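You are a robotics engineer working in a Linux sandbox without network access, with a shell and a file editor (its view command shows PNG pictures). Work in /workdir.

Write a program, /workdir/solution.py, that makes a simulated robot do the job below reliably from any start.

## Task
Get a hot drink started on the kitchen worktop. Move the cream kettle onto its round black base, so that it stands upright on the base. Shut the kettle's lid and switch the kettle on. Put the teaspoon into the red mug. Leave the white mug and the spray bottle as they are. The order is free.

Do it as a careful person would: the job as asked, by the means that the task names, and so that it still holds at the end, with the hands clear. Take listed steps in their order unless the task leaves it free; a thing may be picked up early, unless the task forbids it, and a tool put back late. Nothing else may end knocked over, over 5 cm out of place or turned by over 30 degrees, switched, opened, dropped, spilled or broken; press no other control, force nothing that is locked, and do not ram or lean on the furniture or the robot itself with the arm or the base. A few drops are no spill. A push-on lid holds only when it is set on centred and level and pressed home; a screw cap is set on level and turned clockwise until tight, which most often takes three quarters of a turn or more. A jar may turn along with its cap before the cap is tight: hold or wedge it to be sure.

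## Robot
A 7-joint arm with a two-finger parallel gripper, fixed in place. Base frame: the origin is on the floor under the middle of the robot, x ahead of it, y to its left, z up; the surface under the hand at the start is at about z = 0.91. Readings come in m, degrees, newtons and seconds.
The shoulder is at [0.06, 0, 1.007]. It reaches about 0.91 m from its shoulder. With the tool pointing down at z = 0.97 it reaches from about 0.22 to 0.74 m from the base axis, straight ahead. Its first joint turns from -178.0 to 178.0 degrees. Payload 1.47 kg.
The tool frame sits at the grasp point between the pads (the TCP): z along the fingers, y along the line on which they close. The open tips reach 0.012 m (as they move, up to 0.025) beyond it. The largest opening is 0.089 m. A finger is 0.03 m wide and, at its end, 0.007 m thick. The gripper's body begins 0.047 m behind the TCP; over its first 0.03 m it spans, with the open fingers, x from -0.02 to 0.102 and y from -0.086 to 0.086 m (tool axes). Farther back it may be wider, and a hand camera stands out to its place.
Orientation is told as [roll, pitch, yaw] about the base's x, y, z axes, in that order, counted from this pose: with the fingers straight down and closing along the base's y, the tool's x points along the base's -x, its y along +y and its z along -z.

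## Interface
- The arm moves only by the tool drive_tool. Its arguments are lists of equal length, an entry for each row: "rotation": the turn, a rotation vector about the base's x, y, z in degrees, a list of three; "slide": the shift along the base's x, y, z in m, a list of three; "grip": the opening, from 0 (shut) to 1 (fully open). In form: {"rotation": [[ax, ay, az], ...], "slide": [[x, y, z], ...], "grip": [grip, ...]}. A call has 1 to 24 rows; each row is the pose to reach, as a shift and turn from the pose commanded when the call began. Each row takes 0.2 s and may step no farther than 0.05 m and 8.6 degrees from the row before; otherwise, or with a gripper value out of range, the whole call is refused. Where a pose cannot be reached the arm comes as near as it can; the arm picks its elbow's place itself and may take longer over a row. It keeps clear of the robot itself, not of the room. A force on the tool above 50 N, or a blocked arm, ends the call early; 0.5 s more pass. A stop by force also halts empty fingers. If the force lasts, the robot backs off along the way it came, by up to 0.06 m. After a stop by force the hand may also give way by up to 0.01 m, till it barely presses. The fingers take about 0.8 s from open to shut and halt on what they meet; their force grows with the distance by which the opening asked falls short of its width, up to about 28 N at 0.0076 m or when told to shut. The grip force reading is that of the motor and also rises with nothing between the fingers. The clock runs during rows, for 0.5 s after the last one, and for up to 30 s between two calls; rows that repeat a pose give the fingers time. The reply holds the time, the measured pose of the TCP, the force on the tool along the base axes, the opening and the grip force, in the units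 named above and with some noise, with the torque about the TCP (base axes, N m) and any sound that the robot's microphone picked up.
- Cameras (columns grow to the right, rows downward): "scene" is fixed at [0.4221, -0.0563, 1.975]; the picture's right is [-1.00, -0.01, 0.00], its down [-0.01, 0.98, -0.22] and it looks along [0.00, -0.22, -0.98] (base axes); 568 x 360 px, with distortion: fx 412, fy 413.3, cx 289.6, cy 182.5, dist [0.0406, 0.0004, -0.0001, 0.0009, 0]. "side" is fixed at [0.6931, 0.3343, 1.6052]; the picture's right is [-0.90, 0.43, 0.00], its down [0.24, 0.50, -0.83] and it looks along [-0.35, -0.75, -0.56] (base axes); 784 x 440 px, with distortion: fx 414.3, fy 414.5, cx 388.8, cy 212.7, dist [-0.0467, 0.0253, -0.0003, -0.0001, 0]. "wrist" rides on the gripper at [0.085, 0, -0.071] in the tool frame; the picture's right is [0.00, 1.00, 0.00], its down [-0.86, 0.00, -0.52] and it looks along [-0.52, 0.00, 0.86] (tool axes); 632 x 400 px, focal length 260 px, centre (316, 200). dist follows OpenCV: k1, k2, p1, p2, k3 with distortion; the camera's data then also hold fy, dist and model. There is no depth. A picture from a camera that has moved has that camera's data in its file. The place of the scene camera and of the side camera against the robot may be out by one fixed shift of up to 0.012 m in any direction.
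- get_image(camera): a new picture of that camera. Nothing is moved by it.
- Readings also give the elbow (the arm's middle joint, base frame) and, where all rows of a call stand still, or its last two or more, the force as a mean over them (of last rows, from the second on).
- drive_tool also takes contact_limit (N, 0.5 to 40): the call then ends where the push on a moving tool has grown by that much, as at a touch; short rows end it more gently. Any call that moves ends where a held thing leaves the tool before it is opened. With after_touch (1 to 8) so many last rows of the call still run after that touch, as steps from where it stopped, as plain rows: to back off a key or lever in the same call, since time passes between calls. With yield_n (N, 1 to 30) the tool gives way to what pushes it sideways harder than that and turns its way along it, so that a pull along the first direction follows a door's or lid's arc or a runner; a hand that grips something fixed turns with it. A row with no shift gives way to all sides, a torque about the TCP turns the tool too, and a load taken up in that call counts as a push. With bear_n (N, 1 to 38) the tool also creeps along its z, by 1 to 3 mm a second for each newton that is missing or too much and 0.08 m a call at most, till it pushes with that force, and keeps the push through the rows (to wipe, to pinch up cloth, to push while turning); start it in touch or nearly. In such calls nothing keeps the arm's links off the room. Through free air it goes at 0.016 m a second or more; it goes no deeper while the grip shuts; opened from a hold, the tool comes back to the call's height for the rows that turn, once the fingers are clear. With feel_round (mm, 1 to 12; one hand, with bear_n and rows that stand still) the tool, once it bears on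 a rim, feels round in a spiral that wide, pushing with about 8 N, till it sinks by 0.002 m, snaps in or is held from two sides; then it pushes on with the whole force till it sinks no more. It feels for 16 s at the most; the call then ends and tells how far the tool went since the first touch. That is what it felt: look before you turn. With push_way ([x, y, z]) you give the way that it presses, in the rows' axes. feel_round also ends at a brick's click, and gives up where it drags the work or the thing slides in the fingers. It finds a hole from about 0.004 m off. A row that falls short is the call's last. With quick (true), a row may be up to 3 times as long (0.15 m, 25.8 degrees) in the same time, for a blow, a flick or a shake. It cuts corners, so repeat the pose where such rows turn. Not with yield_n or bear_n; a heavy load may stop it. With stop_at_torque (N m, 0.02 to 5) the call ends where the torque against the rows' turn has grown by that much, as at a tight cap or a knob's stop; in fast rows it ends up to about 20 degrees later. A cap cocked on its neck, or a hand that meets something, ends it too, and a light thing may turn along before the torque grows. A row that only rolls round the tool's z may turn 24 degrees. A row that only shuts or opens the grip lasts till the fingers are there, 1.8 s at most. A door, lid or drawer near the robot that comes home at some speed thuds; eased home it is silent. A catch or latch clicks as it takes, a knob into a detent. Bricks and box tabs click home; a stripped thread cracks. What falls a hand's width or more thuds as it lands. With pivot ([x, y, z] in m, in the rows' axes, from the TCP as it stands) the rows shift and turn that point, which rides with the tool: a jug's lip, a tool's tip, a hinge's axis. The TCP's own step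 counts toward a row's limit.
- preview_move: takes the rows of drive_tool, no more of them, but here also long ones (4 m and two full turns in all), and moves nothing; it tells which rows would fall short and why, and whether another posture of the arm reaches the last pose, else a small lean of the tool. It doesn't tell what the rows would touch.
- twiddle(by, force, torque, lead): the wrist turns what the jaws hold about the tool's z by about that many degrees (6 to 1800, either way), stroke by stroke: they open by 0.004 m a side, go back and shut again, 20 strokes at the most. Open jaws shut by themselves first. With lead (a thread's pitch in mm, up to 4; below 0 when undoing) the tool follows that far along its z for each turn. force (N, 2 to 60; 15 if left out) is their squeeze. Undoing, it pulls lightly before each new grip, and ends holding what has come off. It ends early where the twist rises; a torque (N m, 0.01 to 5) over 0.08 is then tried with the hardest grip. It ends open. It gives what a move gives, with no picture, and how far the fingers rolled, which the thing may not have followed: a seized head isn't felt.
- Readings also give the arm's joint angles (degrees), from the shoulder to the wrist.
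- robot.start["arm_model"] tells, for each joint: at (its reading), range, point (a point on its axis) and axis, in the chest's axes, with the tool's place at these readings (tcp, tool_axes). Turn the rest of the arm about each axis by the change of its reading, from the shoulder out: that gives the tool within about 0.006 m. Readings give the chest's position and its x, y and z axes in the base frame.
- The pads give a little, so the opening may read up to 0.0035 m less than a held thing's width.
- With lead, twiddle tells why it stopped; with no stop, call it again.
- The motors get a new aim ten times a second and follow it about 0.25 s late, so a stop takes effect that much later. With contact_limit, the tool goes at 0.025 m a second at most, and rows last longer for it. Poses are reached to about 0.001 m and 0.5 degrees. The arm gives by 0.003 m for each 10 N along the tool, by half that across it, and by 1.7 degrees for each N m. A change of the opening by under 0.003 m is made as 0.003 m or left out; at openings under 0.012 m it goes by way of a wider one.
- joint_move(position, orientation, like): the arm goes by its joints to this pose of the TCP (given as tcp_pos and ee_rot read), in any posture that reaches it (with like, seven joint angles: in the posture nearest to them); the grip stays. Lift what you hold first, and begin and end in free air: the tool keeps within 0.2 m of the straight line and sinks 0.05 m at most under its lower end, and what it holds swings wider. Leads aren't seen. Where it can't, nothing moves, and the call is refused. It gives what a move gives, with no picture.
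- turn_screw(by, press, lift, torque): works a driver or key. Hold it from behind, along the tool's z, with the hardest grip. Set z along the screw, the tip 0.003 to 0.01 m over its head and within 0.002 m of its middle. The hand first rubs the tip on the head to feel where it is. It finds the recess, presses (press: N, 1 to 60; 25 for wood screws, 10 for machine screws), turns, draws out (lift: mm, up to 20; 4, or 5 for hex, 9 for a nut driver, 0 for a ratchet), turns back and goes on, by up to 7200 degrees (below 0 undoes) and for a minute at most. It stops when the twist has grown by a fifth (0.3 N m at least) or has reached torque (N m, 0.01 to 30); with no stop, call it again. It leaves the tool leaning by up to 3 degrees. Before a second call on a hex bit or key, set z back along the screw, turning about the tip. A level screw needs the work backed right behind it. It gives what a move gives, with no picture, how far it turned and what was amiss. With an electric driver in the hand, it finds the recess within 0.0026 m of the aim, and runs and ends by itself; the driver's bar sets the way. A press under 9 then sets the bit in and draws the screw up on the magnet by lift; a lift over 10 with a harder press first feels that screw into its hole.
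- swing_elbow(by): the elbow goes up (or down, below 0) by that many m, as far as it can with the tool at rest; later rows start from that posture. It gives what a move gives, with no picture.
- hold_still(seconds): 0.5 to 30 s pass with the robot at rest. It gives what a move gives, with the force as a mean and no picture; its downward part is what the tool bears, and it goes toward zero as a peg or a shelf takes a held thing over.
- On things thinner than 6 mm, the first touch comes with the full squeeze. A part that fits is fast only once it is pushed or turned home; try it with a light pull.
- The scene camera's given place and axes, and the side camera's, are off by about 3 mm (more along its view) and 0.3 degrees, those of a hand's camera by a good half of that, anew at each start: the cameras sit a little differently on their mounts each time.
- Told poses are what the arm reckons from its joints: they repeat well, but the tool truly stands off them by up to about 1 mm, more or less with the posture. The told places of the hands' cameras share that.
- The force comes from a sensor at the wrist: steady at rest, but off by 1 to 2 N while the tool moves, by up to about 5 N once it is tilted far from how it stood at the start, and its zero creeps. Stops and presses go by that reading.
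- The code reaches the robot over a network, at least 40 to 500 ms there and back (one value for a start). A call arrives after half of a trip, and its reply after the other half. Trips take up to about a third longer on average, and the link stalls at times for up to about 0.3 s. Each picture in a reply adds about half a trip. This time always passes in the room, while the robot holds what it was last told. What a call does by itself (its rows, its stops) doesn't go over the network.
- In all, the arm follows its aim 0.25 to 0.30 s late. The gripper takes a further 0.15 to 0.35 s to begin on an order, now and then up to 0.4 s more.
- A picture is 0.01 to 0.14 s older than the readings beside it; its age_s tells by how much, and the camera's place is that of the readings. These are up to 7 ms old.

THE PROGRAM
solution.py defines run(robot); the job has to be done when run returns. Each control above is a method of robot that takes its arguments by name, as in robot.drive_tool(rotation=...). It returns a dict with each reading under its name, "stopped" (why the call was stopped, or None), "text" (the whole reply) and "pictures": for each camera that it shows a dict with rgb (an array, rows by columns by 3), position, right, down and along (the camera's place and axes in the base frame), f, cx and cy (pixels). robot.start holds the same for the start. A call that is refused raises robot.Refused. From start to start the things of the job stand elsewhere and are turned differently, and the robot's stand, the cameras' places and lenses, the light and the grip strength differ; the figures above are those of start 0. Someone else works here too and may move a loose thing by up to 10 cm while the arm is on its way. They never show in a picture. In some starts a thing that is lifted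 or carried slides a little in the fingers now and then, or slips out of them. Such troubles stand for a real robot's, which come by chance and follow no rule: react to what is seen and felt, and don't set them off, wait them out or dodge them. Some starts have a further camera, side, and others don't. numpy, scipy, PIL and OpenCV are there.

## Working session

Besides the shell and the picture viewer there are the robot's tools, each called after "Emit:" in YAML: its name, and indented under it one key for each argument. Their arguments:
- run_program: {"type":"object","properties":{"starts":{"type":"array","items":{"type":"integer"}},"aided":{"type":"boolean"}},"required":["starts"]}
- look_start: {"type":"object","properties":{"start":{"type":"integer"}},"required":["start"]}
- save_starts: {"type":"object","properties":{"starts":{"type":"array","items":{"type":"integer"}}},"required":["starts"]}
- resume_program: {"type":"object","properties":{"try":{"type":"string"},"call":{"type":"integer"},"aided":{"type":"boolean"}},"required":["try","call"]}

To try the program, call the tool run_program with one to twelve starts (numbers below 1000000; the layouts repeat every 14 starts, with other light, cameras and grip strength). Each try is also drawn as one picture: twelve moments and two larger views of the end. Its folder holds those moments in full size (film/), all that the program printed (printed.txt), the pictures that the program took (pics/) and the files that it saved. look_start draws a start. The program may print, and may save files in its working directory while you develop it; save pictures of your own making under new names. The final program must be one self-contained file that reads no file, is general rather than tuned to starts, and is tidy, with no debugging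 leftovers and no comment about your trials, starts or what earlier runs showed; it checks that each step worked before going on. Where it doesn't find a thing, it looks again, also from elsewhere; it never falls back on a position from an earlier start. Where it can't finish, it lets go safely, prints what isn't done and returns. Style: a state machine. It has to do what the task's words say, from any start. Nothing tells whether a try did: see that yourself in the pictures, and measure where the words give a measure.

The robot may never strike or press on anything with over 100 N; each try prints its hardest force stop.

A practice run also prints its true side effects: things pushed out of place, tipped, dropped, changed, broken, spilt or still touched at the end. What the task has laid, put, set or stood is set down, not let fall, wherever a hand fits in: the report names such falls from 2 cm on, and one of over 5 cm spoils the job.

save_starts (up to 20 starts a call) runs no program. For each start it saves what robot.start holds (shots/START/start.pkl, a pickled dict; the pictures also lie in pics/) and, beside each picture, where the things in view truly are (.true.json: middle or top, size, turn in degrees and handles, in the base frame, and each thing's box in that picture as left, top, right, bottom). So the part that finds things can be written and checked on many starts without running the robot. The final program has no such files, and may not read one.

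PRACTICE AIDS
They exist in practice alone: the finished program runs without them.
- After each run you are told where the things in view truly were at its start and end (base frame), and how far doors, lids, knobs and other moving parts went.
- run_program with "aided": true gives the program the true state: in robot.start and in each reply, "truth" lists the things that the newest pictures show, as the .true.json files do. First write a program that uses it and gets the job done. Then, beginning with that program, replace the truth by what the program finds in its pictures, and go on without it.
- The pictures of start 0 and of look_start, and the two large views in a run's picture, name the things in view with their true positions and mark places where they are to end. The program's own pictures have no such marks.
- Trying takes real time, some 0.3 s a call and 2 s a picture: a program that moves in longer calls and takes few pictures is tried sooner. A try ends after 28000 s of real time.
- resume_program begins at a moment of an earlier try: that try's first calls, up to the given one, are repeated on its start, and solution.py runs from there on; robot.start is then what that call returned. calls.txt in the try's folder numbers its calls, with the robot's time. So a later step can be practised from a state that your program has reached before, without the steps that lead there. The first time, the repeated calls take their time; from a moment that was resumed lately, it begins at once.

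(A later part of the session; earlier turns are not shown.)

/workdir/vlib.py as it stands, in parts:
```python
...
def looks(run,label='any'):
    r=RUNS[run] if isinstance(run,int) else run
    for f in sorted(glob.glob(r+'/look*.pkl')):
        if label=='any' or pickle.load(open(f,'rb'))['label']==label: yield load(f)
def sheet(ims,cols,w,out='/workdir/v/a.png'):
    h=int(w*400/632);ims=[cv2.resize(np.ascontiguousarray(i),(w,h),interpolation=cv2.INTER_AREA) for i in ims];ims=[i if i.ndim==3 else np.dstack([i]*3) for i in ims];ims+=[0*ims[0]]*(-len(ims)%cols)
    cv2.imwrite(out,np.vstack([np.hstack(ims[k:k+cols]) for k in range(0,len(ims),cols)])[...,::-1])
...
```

```bash
cd /workdir && cat p4_job.py
```

```text
# ---------------------------------------------------------------- driving the robot

class Body:
    """The robot with its latest readings."""

    def __init__(self, robot):
        self.robot = robot
        self.arm = Arm(robot.start)
        self.planner = Planner(self.arm)
        self.opening = FULL_OPENING
        self.clicks, self.slipped = 0, False
        self.read(robot.start)
        self.aim = self.tool

    def read(self, reply):
        axes = Rotation.from_euler("xyz", reply["ee_rot"], degrees=True).as_matrix() * (-1, 1, -1)
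        self.tool, self.joints = pose(reply["tcp_pos"], axes), np.array(reply["joint angles"])
        self.width, self.force = reply["gripper_width"], np.array(reply["ft_force"])
        self.clicks += "click" in reply["text"]
        self.slipped |= "left the tool" in str(reply["stopped"])
        return reply["stopped"]

    def rows(self, poses, **settings):
        """Drive through these poses, a row each. Tells why the rows were stopped, if they were."""
        poses = np.array(poses)
        stopped = self.read(self.robot.drive_tool(
            rotation=np.degrees(turn_between(self.aim, poses)).tolist(), slide=(poses[:, :3, 3] - self.aim[:3, 3]).tolist(),
            grip=[self.opening / FULL_OPENING] * len(poses), **settings))
        if not stopped:
            self.aim = poses[-1]
        elif "line" in stopped:
            path = [self.aim, *poses]
            line = np.concatenate([[between(a, b, part) for part in np.linspace(0, 1, 11)] for a, b in zip(path, path[1:])])
            self.aim = line[np.argmin(np.linalg.norm(line[:, :3, 3] - self.tool[:3, 3], axis=1))]
        else:
            self.aim = self.tool
        if steps_needed(self.tool, self.aim, 0.02, 8) > 1:
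            self.aim = self.tool
            raise Trouble("the arm fell short")
        return stopped

    def grip(self, opening):
        if opening != self.opening:
            self.opening, self.slipped = opening, False
            self.rows([self.aim] * 3)

    def weigh(self):
        self.read(self.robot.hold_still(seconds=0.5))
        return -self.force[2]

    def glide(self, poses, step=0.03, **settings):
        """Go through the poses on straight lines, starting and ending gently."""
        path = [self.aim]
        for goal in poses:
            begin = path[-1]
            count = steps_needed(begin, goal, step / 20, min(7, 300 * step) / 20)
            path += [between(begin, goal, k / count) for k in range(1, count + 1)]
        for stretch in np.array_split(np.arange(1, len(path)), int(np.ceil(len(path) / 300))):
            part = np.linspace(0, 1, int(np.ceil(len(stretch) / 13)) + 1)[1:]
            eased = np.round((len(stretch) - 1) * part ** 2 * (3 - 2 * part)).astype(int)
            stopped = self.rows([path[k] for k in stretch[eased]], **settings)
            if stopped:
                raise Trouble(f"a move was {stopped}")

    def touch(self, depth, force, step=0.001):
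        """Go down slowly till the push reaches the force. Tells whether it did."""
        count = min(24, int(np.ceil(depth / step)))
        stopped = self.rows([shifted(self.aim, -depth * k / count * Z) for k in range(1, count + 1)], contact_limit=force)
        return bool(stopped)

    def follow(self, route):
        """Go through the postures by the joints, in stretches so short that the arm keeps to the plan."""
        for goal in route:
            count = int(np.ceil(np.abs(goal - self.joints).max() / 18))
            for posture in np.linspace(self.joints, goal, count + 1)[1:]:
                tool = self.arm.forward(posture[None])[1][0]
                angles = Rotation.from_matrix(tool[:3, :3] * (-1, 1, -1)).as_euler("xyz", degrees=True)
                try:
                    stopped = self.read(self.robot.joint_move(position=tool[:3, 3].tolist(), orientation=angles.tolist(),
                                                              like=posture.tolist()))
                    self.aim = self.tool if stopped else tool
                except self.robot.Refused:
                    stopped = self.glide([tool])
                if stopped:
                    raise Trouble(f"a move was stopped: {stopped}")
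                planned, reached = self.arm.balls(np.array([posture, self.joints]))[0]
                if np.linalg.norm(planned - reached, axis=1).max() > 0.06:
                    raise Trouble("the arm took another posture")


# ---------------------------------------------------------------- the job

class Job:
    """The state machine. Each state is a method that returns the next state, or None at the end."""

    TRIES, TROUBLES = 5, 14

    def __init__(self, robot):
        self.body, self.kitchen = Body(robot), Kitchen()
        self.planner = self.body.planner
        self.eyes = Eyes(self.body, self.kitchen)
        self.lid_latched = self.switched_on = False
        self.tries = dict.fromkeys(self.goals(), 0)
        self.held = self.grip = self.taken = self.taken_width = self.way_back = None
        self.troubles = 0

    def run(self):
        state = self.find_room
        while state:
            print(state.__name__.replace("_", " "))
            try:
                state = state()
            except (Trouble, self.body.robot.Refused) as trouble:
                print(f"  trouble: {trouble}")
                self.troubles += 1
                state = self.recover if self.troubles < self.TROUBLES + 4 else self.finish

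    # ------------------------------------------------------------ what is to be done

    def goals(self):
        places = self.kitchen.places
        kettle, base = places.get("kettle"), places.get("base")
        seated = kettle is not None and base is not None and apart(kettle, base) < 0.007
        return {"shut the lid": self.lid_latched and self.kitchen.lid < 10,
                "stand the kettle on its base": seated,
                "put the teaspoon into the red mug": self.kitchen.spoon_in_mug,
                "switch the kettle on": self.switched_on and seated}

    def decide(self):
        steps = (self.tip_lid if self.kitchen.lid > 20 else self.press_lid, self.lift_kettle, self.take_spoon, self.press_switch)
        done = self.goals()
        waiting = [(self.tries[goal], k, goal) for k, goal in enumerate(done) if not done[goal] and self.tries[goal] < self.TRIES]
        ready = [entry for entry in waiting if entry[1] < 3]
        if not ready and all(list(done.values())[:2]):
            ready = waiting
        if not ready:
            return self.finish
        _, k, goal = min(ready)
        self.tries[goal] += 1
        return steps[k]

    # ------------------------------------------------------------ shared parts of the states

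    def travel(self, plans, leg, load=None, accept=None):
        """Go to the beginning of the best plan to which there is a free way."""
        verdicts, searches = {}, 0
        for plan in plans:
            key = plan.poses.tobytes()
            if accept and not verdicts.get(key, True):
                continue
            verdicts[key] = verdicts.get(key) or not accept or accept(plan)
            if verdicts[key]:
                route = self.planner.route(self.body.joints, plan.first, leg, load)
                if route:
                    self.body.follow(route)
                    return plan
                searches += 1
            if searches > 10 or len(verdicts) > 40:
                break
        raise Trouble("no free way for the arm")

    def reach(self, moves, focus, accept=None):
        """Go to where a move begins, look again, and plan the move anew from there."""
        body = self.body
        for _ in range(4):
            options, legs = moves()
            if not self.held:
                body.grip(legs[0].opening)
            load = options[0].load if legs[0].laden else None
            self.travel(self.planner.plans(options, legs, body.joints), legs[0], load, accept)
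            self.eyes.look(focus)
            options, legs = moves()
            near = [option._replace(poses=[body.tool] + option.poses) for option in options
                    if steps_needed(body.tool, option.poses[0], 0.04, 14) == 1]
            for plan in self.planner.plans(near, legs[:1] + legs, body.joints, body.joints)[:4]:
                if not accept or accept(plan):
                    self.way_back = [body.tool]
                    return plan
        raise Trouble(f"the {focus} keeps being elsewhere")

    def view(self, points, distances, elevations, skip=(), unlike=()):
        """Bring the wrist camera to where it sees the points."""
        self.body.grip(FULL_OPENING)
        options, legs = viewpoints(self.kitchen, self.planner, points, distances, elevations, skip, unlike)
        self.travel(self.planner.plans(options, legs, self.body.joints), legs[0])

    def draw_back(self, poses):
        self.body.glide(poses, 0.02)
        self.way_back = None

    def release(self):
        body = self.body
        body.grip(BAR_OPENING if self.held == "kettle" else SPOON_NARROW)
        self.way_back = out_of_loop(body.aim) if self.held == "kettle" else [backed(body.aim, 0.05)]
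        self.held = None
        self.draw_back(self.way_back)

    def press(self, plan, travel, forces):
        """Press ever harder, from just above, till it clicks."""
        body, clicks = self.body, self.body.clicks
        near = shifted(plan.poses[2], -0.007 * Z)
        body.glide(plan.poses[1:3], 0.02, contact_limit=10)
        for force in forces:
            body.glide([near], 0.005, contact_limit=10)
            body.touch(0.008 + travel + force / 2500, force)
            body.glide([plan.poses[2]], 0.005)
            if body.clicks > clicks:
                break
        self.draw_back([plan.poses[1]])
        return body.clicks > clicks

    # ------------------------------------------------------------ the states

    def find_room(self):
        self.eyes.find_room()
        return self.survey

    def survey(self):
        """Look over the worktop, from ever new places while a thing is missing."""
        kitchen, stands = self.kitchen, []
        for count, middle in enumerate((0.22, 0.58) * 4):
            spots = [(x, middle + y, z) for x in (0.03, 0.2, 0.37, 0.54) for y in (-0.2, 0, 0.2) for z in (0.01, 0.03 + 0.3 * x)]
            self.view(at(kitchen.room, spots), (0.46, 0.6), (50, 85), tuple(kitchen.places) + ("handle", "lid"), stands)
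            stands.append((self.body.tool @ WRIST_CAMERA)[:3, 3])
            self.eyes.look(None)
            if count and not kitchen.missing():
                break
        return self.decide

    def tip_lid(self):
        plan = self.reach(lambda: lid_nudges(self.kitchen), "kettle")
        self.body.glide(plan.poses[1:3], 0.02, contact_limit=6)
        self.body.glide(plan.poses[3:4], 0.006, contact_limit=6)
        self.draw_back(plan.poses[4:])
        self.eyes.look("kettle")
        if self.kitchen.lid > 20:
            raise Trouble("the lid stayed open")
        return self.press_lid

    def press_lid(self):
        plan = self.reach(lambda: lid_presses(self.kitchen), "kettle")
        self.lid_latched = self.press(plan, 0.004, (12, 24, 36))
        if not self.lid_latched:
            raise Trouble("the lid did not click")
        return self.decide

    def carries(self, kitchen, tool, joints, grip):
        """The best way to carry the kettle onto its base after which its switch can be reached."""
        seat = shifted(kitchen.places["base"], BASE_FLOOR * Z)
        options, legs = kettle_carries(kitchen, tool, grip, seat)
        for plan in self.planner.plans(options, legs, joints, joints)[:25]:
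            presses = self.planner.plans(*switch_presses(kitchen.with_kettle(plan.note)), plan.last)
            if len(presses) > 25:
                return plan
        return None

    def best_picks(self, kitchen):
        """The picks of the kettle that lead on to its base."""
        picks, found = self.planner.plans(*kettle_picks(kitchen), self.body.joints), []
        for pick in picks[:60:2]:
            carry = self.carries(kitchen, pick.poses[-1], pick.last, pick.note)
            if carry:
                return True
        return False

    def lift_kettle(self):
        body, kitchen = self.body, self.kitchen
        if not self.best_picks(kitchen):
            return self.turn_kettle
        plan = self.reach(lambda: kettle_picks(kitchen), "kettle", lambda p: self.carries(kitchen, p.poses[-1], p.last, p.note))
        body.glide(plan.poses[1:4], 0.02, contact_limit=6)
        empty = body.weigh()
        self.way_back = [plan.poses[3], plan.poses[1]]
        body.glide([plan.poses[4]], 0.008)
        body.grip(0)
        if not 0.018 < body.width < 0.036:
            body.grip(BAR_OPENING)
            raise Trouble("the fingers missed the handle")
        self.held, self.grip, self.taken, self.taken_width = "kettle", plan.note, plan, body.width
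        body.glide([plan.poses[5]], 0.008)
        if body.weigh() - empty < 0.4 * KETTLE_WEIGHT:
            raise Trouble("the kettle did not come up")
        return self.carry_kettle

    def carry_kettle(self):
        body, kitchen = self.body, self.kitchen
        for _ in range(6):
            self.grip = self.eyes.look_past_kettle(self.grip)
            # A kettle that sags pushes the fingers apart. Its foot has to clear the base's rim all the same.
            kettle = body.aim @ np.linalg.inv(self.grip)
            rise = TOP + LIFT + np.clip(4 * (body.width - self.taken_width - 0.001), 0, 0.035) - kettle[2, 3]
            if rise > 0.003:
                body.glide([shifted(body.aim, rise * Z)], 0.008)
            if apart(kettle, kitchen.place("base")) < 0.012:
                return self.set_kettle_down
            plan = self.carries(kitchen, body.aim, body.joints, self.grip)
            if not plan:
                break
            body.glide(plan.poses[1:3 if apart(kettle, kitchen.place("base")) > 0.2 else 4], 0.016)
        raise Trouble("no way to carry the kettle to its base")

    def set_kettle_down(self):
        body, kitchen = self.body, self.kitchen
        kettle = body.aim @ np.linalg.inv(self.grip)
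        seat = standing(*kitchen.places["base"][:2, 3], yaw_of(kettle), TOP + BASE_FLOOR)
        body.glide([shifted(seat, (kettle[2, 3] - seat[2, 3] - 0.008) * Z) @ self.grip], 0.008)
        if not body.touch(body.aim[2, 3] - (seat @ self.grip)[2, 3] + 0.011, 10):
            raise Trouble("the kettle met no base")
        kitchen.places["kettle"] = seat
        self.release()
        return self.inspect_kettle

    def inspect_kettle(self):
        kettle = self.kitchen.places["kettle"]
        self.view(at(kettle, [(0, 0, 0.2), (0.125, 0, 0.1)] + list(0.09 * heading(np.arange(0, 360, 60)))), (0.32, 0.42), (30, 55),
                  ("kettle", "handle", "lid"))
        self.eyes.look("kettle")
        return self.decide

    def turn_kettle(self):
        body, kitchen = self.body, self.kitchen
        for turn, pull in itertools.product((45, -45, 70, -70, 100, -100), (0,)):
            after = kitchen.with_kettle(shifted(kitchen.places["kettle"] @ turned(Z, turn), -pull * kitchen.room[:3, 0]))
            if self.planner.plans(*kettle_turns(kitchen, turn, pull), body.joints) and self.best_picks(after):
                break
        else:
            raise Trouble("the kettle's handle is out of reach")
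        plan = self.reach(lambda: kettle_turns(kitchen, turn, pull), "kettle")
        body.glide(plan.poses[1:3], 0.02, contact_limit=6)
        body.grip(0)
        if not 0.016 < body.width < 0.036:
            raise Trouble("the fingers missed the handle")
        body.glide(plan.poses[3:9], 0.01)
        body.grip(ARM_OPENING)
        kitchen.places["kettle"] = after.places["kettle"]
        self.draw_back(plan.poses[9:])
        return self.inspect_kettle

    def take_spoon(self):
        body, kitchen, verdicts = self.body, self.kitchen, {}

        def leads_on(plan):
            key = plan.note.tobytes()
            if key not in verdicts:
                verdicts[key] = len(self.planner.plans(*spoon_drops(kitchen, plan.note), plan.last)) > 5
            return verdicts[key]
        plan = self.reach(lambda: spoon_picks(kitchen), "spoon", leads_on)
        body.glide(plan.poses[1:3], 0.02, contact_limit=6)
        body.glide([shifted(plan.poses[3], 0.005 * Z)], 0.005, contact_limit=4)
        body.touch(0.01, 3, 0.0007)
        body.grip(SPOON_NARROW)
        if abs(body.aim[2, 1]) > 0.08:
            body.touch(0.004, 2, 0.0007)
        body.grip(0)
        if body.width < 0.005:
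            body.grip(SPOON_NARROW)
            raise Trouble("the fingers missed the spoon")
        self.held, self.grip, self.taken = "spoon", plan.note, plan
        body.glide([plan.poses[4]], 0.01)
        return self.put_spoon

    def put_spoon(self):
        body, kitchen = self.body, self.kitchen
        plan = self.reach(lambda: spoon_drops(kitchen, self.grip), "red mug")
        mug = kitchen.places["red mug"]
        body.glide(plan.poses[1:3], 0.01, contact_limit=5)
        self.eyes.look("red mug")
        if apart(mug, kitchen.place("red mug")) > 0.02:
            self.draw_back(self.way_back)
            return self.put_spoon
        kitchen.spoon_in_mug = True
        del kitchen.places["spoon"]
        self.release()
        return self.inspect_mug

    def inspect_mug(self):
        mug = self.kitchen.places["red mug"]
        self.view(at(mug, [(0, 0, 0.13)] + list(0.04 * heading(np.arange(0, 360, 60)) + MUG_HEIGHT * Z)), (0.2, 0.28), (62, 88), ("red mug",))
        self.eyes.look("red mug")
        return self.decide

    def press_switch(self):
        plan = self.reach(lambda: switch_presses(self.kitchen), "kettle")
        self.switched_on = self.press(plan, 0.011, (10, 18, 28))
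        if not self.switched_on:
            raise Trouble("the switch did not click")
        return self.inspect_kettle

    def recover(self):
        """After a trouble: get rid of what is held, draw the hand out and look at everything anew."""
        body = self.body
        if self.held and (body.slipped or body.width < 0.001):
            print(f"  the {self.held} slipped out")
            self.kitchen.places.pop(self.held, None)
            self.held, self.way_back = None, [backed(body.aim, 0.07)]
            if body.width > 0.015:
                body.grip(BAR_OPENING)
        way, self.way_back = self.way_back, None
        if way and self.held != "kettle":
            body.glide(way, 0.02, contact_limit=20)
        if self.held:
            return self.put_back if self.taken else self.let_go
        if self.kitchen.room is None:
            return self.finish
        return self.survey if self.troubles < self.TROUBLES else self.finish

    def put_back(self):
        """Bring what is held to where it was taken from."""
        body, kitchen = self.body, self.kitchen
        taken, self.taken = self.taken, None
        if self.held == "kettle":
            home = taken.poses[4] @ np.linalg.inv(taken.note)
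            options, legs = kettle_carries(kitchen, body.aim, self.grip, home)
            for plan in self.planner.plans(options, legs, body.joints, body.joints)[:1]:
                body.glide(plan.poses[1:4], 0.02)
        else:
            leg = Leg(kitchen.obstacles(["spoon"]), 0.004, laden=True)
            body.follow(self.planner.route(body.joints, taken.last, leg, balls_at(np.linalg.inv(self.grip), SPOON_BALLS)) or [])
        return self.let_go

    def let_go(self):
        """Lower what is held till it rests on something, and only then open the fingers."""
        for _ in range(8):
            if self.body.touch(0.048, 9 if self.held == "kettle" else 3, 0.002):
                break
        self.release()
        return self.recover

    def finish(self):
        for goal, done in self.goals().items():
            if not done:
                print(f"not done: {goal}")


def run(robot):
    Job(robot).run()
```

```bash
cd /workdir && cat p3a_shapes.py p3b_view.py vlib.py devtruth.py dev_aided.py
```

```text
# ---------------------------------------------------------------- how the things look

# A shape is a list of convex pieces: (colour, points). Where two colours meet, the first one named here tells the edge.
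DARK, RED, TEAL, CREAM, GREY, PALE, WHITE, NOTHING = range(8)


def ring(radius, z=0.0, count=28):
    return radius * heading(np.arange(count) * 360 / count) + z * Z


def drum(colour, *levels):
    """A piece for each stretch between the levels (z, radius)."""
    return [(colour, np.vstack([ring(r0, z0), ring(r1, z1)])) for (z0, r0), (z1, r1) in zip(levels, levels[1:])]


def block(colour, low, high, count=2):
    return [(colour, np.array(list(itertools.product(*np.linspace(low, high, count).T))))]


def bent_rod(colour, path, wide, thick):
    """A rod along a path in the plane y = 0; wide and thick are its half widths across and in that plane."""
    path = np.array(path, float)
    normals, circle = np.cross(unit(np.gradient(path, axis=0)), Y), ring(1.02, count=12)
    rings = [point + circle[:, :1] * w * Y + circle[:, 1:2] * t * normal
             for point, normal, w, t in zip(path, normals, np.broadcast_to(wide, len(path)), np.broadcast_to(thick, len(path)))]
    return [(colour, np.vstack(pair)) for pair in zip(rings, rings[1:])]


def placed(frame, shape):
    return [(colour, at(frame, points)) for colour, points in shape]


def mug_shape(colour):
    return drum(colour, (0.002, 0.036), (0.012, MUG_RADIUS), (MUG_HEIGHT, MUG_RADIUS)) \
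        + [(GREY if colour == WHITE else WHITE, ring(MUG_RADIUS - 0.003, MUG_HEIGHT))] + bent_rod(colour, MUG_HANDLE, 0.006, 0.005)


KETTLE_BODY = drum(DARK, (0, 0.075), (0.012, 0.0775)) + drum(CREAM, (0.012, 0.0775), (0.03, 0.078), (0.11, 0.0703), (0.19, 0.0625)) \
    + [(DARK, ring(0.06, 0.192))]
KETTLE_HANDLE = bent_rod(DARK, HANDLE, HANDLE_RADIUS, HANDLE_RADIUS)
KETTLE_LID = placed(pose((-0.062, 0, 0)), drum(DARK, (-0.004, 0.063), (0.002, 0.063))) + placed(pose(KNOB), drum(DARK, (-0.008, 0.012), (0, 0.012)))
KETTLE_SWITCH = block(DARK, (0.005, -0.005, -0.003), (0.028, 0.005, 0.003)) + block(DARK, (0.026, -0.013, -0.004), (0.054, 0.013, 0.004))
SHAPES = {
    "base": drum(DARK, (0, BASE_RADIUS), (BASE_RIM, BASE_RADIUS)),
    "red mug": mug_shape(RED),
    "white mug": mug_shape(WHITE),
    "bottle": drum(WHITE, (0, 0.04), (0.13, 0.04), (0.2, 0.015)),
    "spoon": bent_rod(GREY, (SPOON_END, (-0.03, 0, 0.006), SPOON_NECK), (0.004, 0.004, 0.0023), 0.001)
    + [(GREY, ring(1) * (0.023, 0.0145, 0) + (0.049, 0, 0.009))],
}


def kettle_shape(lid, switch):
    return KETTLE_BODY + KETTLE_HANDLE + placed(lid_frame(lid), KETTLE_LID) + placed(switch_frame(switch), KETTLE_SWITCH)


# ---------------------------------------------------------------- pictures

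Outline = namedtuple("Outline", "ends part normals colours signs whole")


class View:
    """A picture with its camera, and with a map for each colour."""

    def __init__(self, picture):
        self.frame = pose(picture["position"], np.transpose([picture["right"], picture["down"], picture["along"]]))
        self.focal = np.array([picture["f"], picture.get("fy", picture["f"])])
        self.centre = np.array([picture["cx"], picture["cy"]]) - 0.5
        image = np.ascontiguousarray(picture["rgb"])
        if picture.get("dist") is not None:
            matrix = np.array([[self.focal[0], 0, self.centre[0]], [0, self.focal[1], self.centre[1]], [0, 0, 1]])
            image = cv2.undistort(image, matrix, np.array(picture["dist"], float))
        self.image = cv2.GaussianBlur(image.astype(np.float32), (0, 0), 0.6)
        self.blind = np.uint8(cv2.dilate(np.uint8(image.max(2) == 0), np.ones((1, 1))) * 0)
        self.hidden = self.blind
        self.maps = None

    def project(self, points):
        local = (points - self.frame[:3, 3]) @ self.frame[:3, :3]
        return local[..., :2] / np.maximum(local[..., 2:], 0.005) * self.focal + self.centre, local[..., 2]

    @staticmethod
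    def sample(image, pixels, outside=None):
        """The image at these pixels; beyond its border the given value, or else the nearest."""
        flat = pixels.reshape(-1, 2).astype(np.float32)
        rows = np.resize(flat, (len(flat) // 1000 + 1, 1000, 2))
        values = cv2.remap(image, rows, None, cv2.INTER_NEAREST if image.dtype == np.uint8 else cv2.INTER_LINEAR,
                           borderMode=cv2.BORDER_REPLICATE if outside is None else cv2.BORDER_CONSTANT, borderValue=outside or 0)
        return values.reshape((-1,) + image.shape[2:])[:len(flat)].reshape(pixels.shape[:-1] + image.shape[2:])

    def balance(self, white):
        """Make the colour maps, given the colour that the worktop has in this picture."""
        r, g, b = np.moveaxis(self.image / np.float32(white), -1, 0)
        value = (r + g + b) / 3
        light = np.log(value + 0.08)
        dark = np.clip((0.55 - value) / 0.33, 0, 1)
        red = np.clip(((r - np.maximum(g, b)) / (value + 0.08) - 0.2) / 0.4, 0, 1)
        teal = np.clip(((np.minimum(g, b) - r) / (value + 0.15) - 0.1) / 0.25, 0, 1)
        cream = np.clip(((np.minimum(r, g) - b) / (value + 0.1) - 0.02) / 0.09, 0, 1)
        self.maps = {DARK: dark * (1 - red), RED: red, TEAL: teal, CREAM: cream, GREY: -light / 0.25, PALE: light / 0.35, WHITE: light / 0.12}

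    def paint(self, shape, canvas):
        """Paint the pieces' colours, the far ones first. Gives each piece's corners, as indices into all points."""
        points = np.vstack([piece for _, piece in shape])
        pixels, depths = self.project(points)
        pixels = np.clip(pixels, -30000, 30000)
        starts = np.cumsum([0] + [len(piece) for _, piece in shape])
        distances = np.linalg.norm(np.add.reduceat(points, starts[:-1]) / np.diff(starts)[:, None] - self.frame[:3, 3], axis=1)
        corners = []
        for k in np.argsort(-distances):
            ahead = starts[k] + np.flatnonzero(depths[starts[k]:starts[k + 1]] > 0.01)
            if len(ahead) > 2:
                hull = ahead[cv2.convexHull(pixels[ahead].astype(np.float32), returnPoints=False)[:, 0]]
                cv2.fillConvexPoly(canvas, np.round(pixels[hull] * 8).astype(np.int32), int(shape[k][0] + 8 * len(corners)), shift=3)
                corners.append(hull)
        return pixels, corners

    def covered_by(self, shape, margin):
        canvas = np.full(self.blind.shape, -1, np.int16)
        self.paint(shape, canvas)
        return cv2.dilate(np.uint8(canvas >= 0), np.ones((2 * margin + 1,) * 2, np.uint8))

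    def outline(self, shape, spacing=4):
        """Probes along the edges of the shape that this picture should show."""
        canvas = np.full(self.blind.shape, -1, np.int16)
        pixels, corners = self.paint(shape, canvas)
        if not corners:
            return None
        ends = np.vstack([np.c_[hull, np.roll(hull, -1)] for hull in corners])
        order = np.repeat(np.arange(len(corners)), [len(hull) for hull in corners])
        sides = pixels[ends[:, 1]] - pixels[ends[:, 0]]
        lengths = np.linalg.norm(sides, axis=1) + 1e-6
        counts = np.diff(np.r_[0, np.cumsum(np.minimum(lengths, 2000)) // spacing]).astype(int)
        side = np.repeat(np.arange(len(ends)), counts)
        part = (np.arange(len(side)) - np.repeat(np.cumsum(counts) - counts, counts) + 0.5) / counts[side]
        points = np.vstack([piece for _, piece in shape])
        spots = self.project(probe_points(points, ends[side], part))[0]
        normals = sides[side, ::-1] * (1, -1) / lengths[side, None]
        inner, outer = (self.pick(canvas, spots + way * normals, -1) for way in (-0.7, 1.8))
        colours = np.array([inner % 8, np.where(outer < 0, NOTHING, outer % 8)])
        edge = (inner // 8 == order[side]) & (outer // 8 < order[side]) & (colours[0] != colours[1])
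        seen = edge & (self.pick(self.hidden, spots, 1) == 0)
        if seen.sum() < 4:
            return None
        return Outline(ends[side][seen], part[seen], normals[seen], colours.min(0)[seen],
                       np.where(colours[0] < colours[1], 1, -1)[seen], edge.sum())

    @staticmethod
    def pick(image, pixels, outside):
        x, y = np.round(pixels).astype(int).T
        within = (x >= 2) & (y >= 2) & (x < image.shape[1] - 2) & (y < image.shape[0] - 2)
        return np.where(within, image[y * within, x * within], outside)

    def edges(self, outline, points, spread):
        """Seek each edge along its normal. Gives how far off it is and how clear, with the search's width in pixels."""
        spots, depths = self.project(probe_points(points, outline.ends, outline.part))
        step = np.maximum(spread * self.focal[0] / depths, 2.5) / 6
        offsets = np.arange(-6, 7)
        along = spots[:, None] + (offsets * step[:, None])[..., None] * outline.normals[:, None]
        across = (np.maximum(step, 1.3)[:, None] * outline.normals)[:, None]
        steps = np.zeros(along.shape[:2])
        for colour in np.unique(outline.colours):
            which = outline.colours == colour
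            inner, outer = self.sample(self.maps[colour], np.stack([(along - across)[which], (along + across)[which]]))
            steps[which] = np.abs(inner - outer) if colour == WHITE else (inner - outer) * outline.signs[which, None]
        steps = np.maximum(steps, 0)
        peak = np.argmax(np.tanh(steps)[:, 1:-1] * (1 - 0.008 * offsets[1:-1] ** 2), 1) + 1
        around = np.take_along_axis(steps, peak[:, None] + (-1, 0, 1), 1)
        bend = np.maximum(2 * around[:, 1] - around[:, 0] - around[:, 2], 1e-3)
        offset = offsets[peak] + np.clip((around[:, 2] - around[:, 0]) / (2 * bend), -1, 1)
        return offset * step, np.clip(2 * around[:, 1] - 0.2, 0, 1), 6 * step


def probe_points(points, ends, part):
    return points[..., ends[:, 0], :] * (1 - part[:, None]) + points[..., ends[:, 1], :] * part[:, None]
import pickle,numpy as np,glob,cv2
RUNS={int(r.split('start')[1]):r for r in sorted(glob.glob('/workdir/runs/02[0-2]_*'))}
def load(f):
    d=pickle.load(open(f,'rb'))
    for p in d['pictures'].values(): p['rgb']=cv2.imdecode(p['rgb'],1)[...,::-1].copy()
    d['file']=f;return d
def looks(run,label='any'):
    r=RUNS[run] if isinstance(run,int) else run
    for f in sorted(glob.glob(r+'/look*.pkl')):
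        if label=='any' or pickle.load(open(f,'rb'))['label']==label: yield load(f)
def sheet(ims,cols,w,out='/workdir/v/a.png'):
    h=int(w*400/632);ims=[cv2.resize(np.ascontiguousarray(i),(w,h),interpolation=cv2.INTER_AREA) for i in ims];ims=[i if i.ndim==3 else np.dstack([i]*3) for i in ims];ims+=[0*ims[0]]*(-len(ims)%cols)
    cv2.imwrite(out,np.vstack([np.hstack(ims[k:k+cols]) for k in range(0,len(ims),cols)])[...,::-1])
import main as M, devtruth
from main import *
def room_of(run):
    a,u0,v0=devtruth.KF[run%14];return turned(Z,a)@pose((u0,v0,TOP))
def truth_of(d,run):
    return devtruth.decode(d['truth'],room_of(run))
def shape_of(n,T): return placed(T[n],kettle_shape(T.get('lid',0),T.get('switch',0)) if n=='kettle' else SHAPES[n])
COL=[(255,0,255),(0,255,0),(255,128,0),(0,128,255),(255,0,0),(255,255,0),(0,255,255)]
def draw(v,shapes,gain=1.5,scale=2):
    im=cv2.resize(np.uint8(255*np.clip(v.image/255*gain,0,1)**.8),None,fx=scale,fy=scale,interpolation=cv2.INTER_CUBIC)
    for s in shapes:
        o=v.outline(s)
        if o is None: continue
        px=v.project(probe_points(np.vstack([p for _,p in s]),o.ends,o.part))[0]
        for p,c in zip(px,o.colours): cv2.circle(im,tuple(np.round((p+.5)*scale-.5).astype(int).tolist()),1,COL[c],-1)
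    return im
# dev only: truth handling, logging
import pickle, numpy as np, cv2, time
import main as M
from main import *
KF={i:(-45,0.28,-0.35) for i in range(14)}
KF.update({0:(-45,.28,-.40),1:(-45,.28,-.30),2:(0,.28,-.35),4:(0,.28,-.35),6:(0,.28,-.40),5:(-45,.33,-.40),9:(-45,.28,-.30),10:(-45,.28,-.40),11:(-90,.28,-.05),12:(-45,.28,-.25),13:(-45,.28,-.30)})
import json,glob
TRUE0={i:[t for f in glob.glob(f'/workdir/shots/{i}/pics/*.true.json') for t in (lambda j:j if isinstance(j,list) else j.get('things',j.get('truth')))(json.load(open(f)))] for i in range(14)}
def true_room(start):
    best=None
    for i in range(14):
        s=pickle.load(open(f'/workdir/shots/{i}/start.pkl','rb'));g=lambda T:np.array([t['centre'] for t in T if t['name']=='teaspoon'][0]);d=np.linalg.norm(g(TRUE0[i])-g(start['truth']))
        if best is None or d<best[0]: best=(d,i)
    a,u0,v0=KF[best[1]];return turned(Z,a)@pose((u0,v0,TOP)),best
def decode(T,room,old=None):
    """truth list -> dict of frames"""
    out={};white=(old or {}).get('white mug',room@standing(0.2,0.52,-50,0)@pose((-0.019,0,0)))
    for t in T:
        n=t['name']
        if n=='kettle':
            c=np.array(t['centre'])-0.0316*heading(t['yaw']);out['kettle']=standing(c[0],c[1],t['yaw'],t['foot_top_z'][0]);out['ktilt']=t['tilt']
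        elif n=='kettle base': out['base']=standing(*t.get('centre',t.get('top'))[:2])
        elif n=='kettle lid': out['lid']=t['now']
        elif n=='kettle switch': out['switch']=t['now']
        elif n=='teaspoon': out['spoon']=standing(*t['centre'][:2],t['yaw']);out['spoonz']=(t['foot_top_z'],t['tilt'])
        elif n=='mug':
            f=standing(*(np.array(t['centre'])-0.019*heading(t['yaw']))[:2],t['yaw'])
            out['white mug' if abs(wrap(t['yaw']-yaw_of(white)))<3 and apart(f,white)<0.12 else 'red mug']=f
        elif n=='spray bottle': out['bottle']=standing(*t['centre'][:2],t['yaw'])
    return out
class Tap:
    """wraps the robot: logs calls"""
    def __init__(s,r,verbose=True): s.f=open("log.txt","w",1);s.r=r;s.start=r.start;s.Refused=r.Refused;s.n=0;s.last=r.start;s.truth=r.start.get('truth');s.v=verbose
    def log(s,*a): print(*a,file=s.f)
    def __getattr__(s,name):
        f=getattr(s.r,name)
        def call(**k):
            s.n+=1
            try: o=f(**k)
            except s.r.Refused as e: print('   #%d %s REFUSED %s'%(s.n,name,e),k.get('like'),s.last['joint angles']);raise
            if 'truth' in o: s.truth=o['truth']
            if name!='get_image':
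                if name=='joint_move': print(s.n,*np.round(s.last['joint angles'],1),*np.round(k['like'],1),*o['joint angles'],file=open('jm.txt','a'))
                s.last=o
                if s.v and not (name=='joint_move' and not o['stopped'] and np.abs(np.subtract(o['joint angles'],k['like'])).max()<8):
                    ex=''
                    if s.truth:
                        for t in s.truth:
                            if t['name']=='kettle': ex+=' K%s/%s/%s'%(np.round(np.array(t['centre'])[:2]-0.0316*heading(t['yaw'])[:2],3).tolist(),t['foot_top_z'][0],t['tilt'])
                            if t['name'] in('kettle lid','kettle switch'): ex+=' %s%.0f'%(t['name'][7],t['now'])
                            if t['name']=='teaspoon' and t['tilt']: ex+=' S%s/%s'%(t['foot_top_z'],t['tilt'])
                    s.log('   #%d %s%s t%.0f p%s F%s w%.4f %s %s%s'%(s.n,name[:5],len(k.get('grip',[])) or '',o['time_s'],np.round(o['tcp_pos'],3).tolist(),np.round(o['ft_force']).astype(int).tolist(),o['gripper_width'],o['stopped'] or '',' '.join(l for l in o['text'].split('\n') if 'heard' in l),ex if name=='drive_tool' else (' dq%.1f'%np.abs(np.subtract(o['joint angles'],k['like'])).max() if 'like' in k else '')))
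            return o
        return call
count=[0]
def dump(label,pics,body,truth,extra=None):
    P={}
    for n,p in pics.items():
        p=dict(p);p['rgb']=cv2.imencode('.png',p['rgb'][...,::-1])[1];P[n]=p
    pickle.dump(dict(label=label,pictures=P,joints=body.joints,width=body.width,tool=body.tool,truth=truth,extra=extra),open('look%02d.pkl'%count[0],'wb'));count[0]+=1
class TruthEyes:
    def __init__(s,body,kitchen): s.body,s.k=body,kitchen;s.r=body.robot
    def take(s,T):
        d=decode(T,s.k.room,s.k.places);s.k.lid=d.pop('lid',s.k.lid);s.k.switch=d.pop('switch',s.k.switch);d.pop('ktilt',0);d.pop('spoonz',0)
        if s.k.spoon_in_mug: d.pop('spoon',0)
        for n,f in d.items():
            if n in s.k.places and apart(f,s.k.places[n])>0.01: print('   MOVED',n,round(apart(f,s.k.places[n]),3))
        s.k.places.update(d)
    def find_room(s):
        s.k.room,b=true_room(s.r.start);print('layout',b)
        s.k.places={'bottle':s.k.room@standing(.48,.6,-90,0),'white mug':s.k.room@standing(0.2,0.52,-50,0)@pose((-0.019,0,0))};s.take(s.r.start['truth'])
        dump('start',s.r.start['pictures'],s.body,s.r.start['truth'],dict(room=s.k.room,start={k:v for k,v in s.r.start.items() if k!='pictures'}))
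    def look_past_kettle(s,grip):
        s.look('base',('kettle',s.body.tool@np.linalg.inv(grip)));return grip
    def look(s,focus,held=None):
        pics={};T=[]
        for c in s.r.start['pictures']:
            o=s.r.get_image(camera=c);pics.update(o['pictures']);T+=[t for t in o['truth'] if t not in T]
        s.take(T);dump(focus,pics,s.body,T,dict(held=held))
import sys; sys.path.insert(0,'/workdir')
import main, devtruth
def run(robot):
    main.Eyes=devtruth.TruthEyes
    main.run(devtruth.Tap(robot))
```

```bash
cd /workdir; cat shots/0/pics/*scene*.true.json | head -c 3500; ls shots/0/pics
```

```text
{"time_s": 0.0, "things": [{"name": "kettle", "centre": [0.495, -0.493, 1.008], "size": [0.219, 0.156, 0.196], "yaw": 148.0, "tilt": 0, "foot_top_z": [0.91, 1.106], "handles": [[0.416, -0.443, 1.023]], "box": [218, 53, 295, 138]}, {"name": "kettle base", "top": [0.298, -0.63, 0.927], "size": [0.02, 0.02], "yaw": -66.0}, {"name": "kettle lid", "centre": [0.476, -0.482, 1.166], "handles": [[0.459, -0.47, 1.186]], "moves": "turns", "axis": [-0.54, -0.84, 0.0], "pivot": [0.469, -0.477, 1.109], "now": 81.9, "shut_open": [0.0, 82.0], "box": [244, 48, 278, 101]}, {"name": "kettle switch", "centre": [0.526, -0.398, 0.932], "handles": [[0.527, -0.393, 0.936]], "moves": "turns", "axis": [-1.0, 0.05, 0.0], "pivot": [0.525, -0.438, 0.932], "now": -0.0, "shut_open": [0.0, 14.0], "box": [243, 135, 253, 153]}, {"name": "teaspoon", "centre": [0.376, -0.107, 0.917], "size": [0.14, 0.029, 0.014], "yaw": -165.0, "tilt": 0, "foot_top_z": [0.91, 0.924], "handles": [[0.395, -0.102, 0.917]], "box": [278, 250, 332, 269]}, {"name": "mug", "centre": [0.596, -0.154, 0.957], "size": [0.116, 0.078, 0.095], "yaw": -46.0, "tilt": 0, "foot_top_z": [0.91, 1.005], "handles": [[0.633, -0.192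, 0.965]], "box": [197, 221, 238, 262]}, {"name": "tea bag", "centre": [0.284, -0.241, 0.915], "corners": [[0.292, -0.271, 0.918], [0.315, -0.238, 0.915], [0.274, -0.21, 0.917], [0.253, -0.244, 0.919]], "top_z": 0.919, "box": [328, 197, 353, 220]}, {"name": "mug", "centre": [0.424, -0.254, 0.957], "size": [0.116, 0.078, 0.095], "yaw": -95.0, "tilt": 0, "foot_top_z": [0.91, 1.005], "handles": [[0.42, -0.308, 0.965]], "box": [269, 176, 303, 224]}]}000_scene.json
000_scene.png
000_scene.true.json
000_side.json
000_side.png
000_side.true.json
000_wrist.json
000_wrist.png
000_wrist.true.json
```

```bash
cd /workdir && cat > s1.py <<'E'
from vlib import *
ims=[]
for r in range(1,15):
    d=next(looks(r,'start'))
    print(r,list(d['pictures']))
    ims.append(d['pictures']['scene']['rgb'])
sheet(ims,4,480)
E
OMP_NUM_THREADS=1 python s1.py
```

```text
1 ['scene', 'wrist', 'side']
2 ['scene', 'wrist', 'side']
3 ['scene', 'wrist', 'side']
4 ['scene', 'wrist', 'side']
5 ['scene', 'wrist', 'side']
6 ['scene', 'wrist', 'side']
7 ['scene', 'wrist', 'side']
8 ['scene', 'wrist', 'side']
9 ['scene', 'wrist', 'side']
10 ['scene', 'wrist', 'side']
11 ['scene', 'wrist', 'side']
12 ['scene', 'wrist', 'side']
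13 ['scene', 'wrist', 'side']
14 ['scene', 'wrist', 'side']
```

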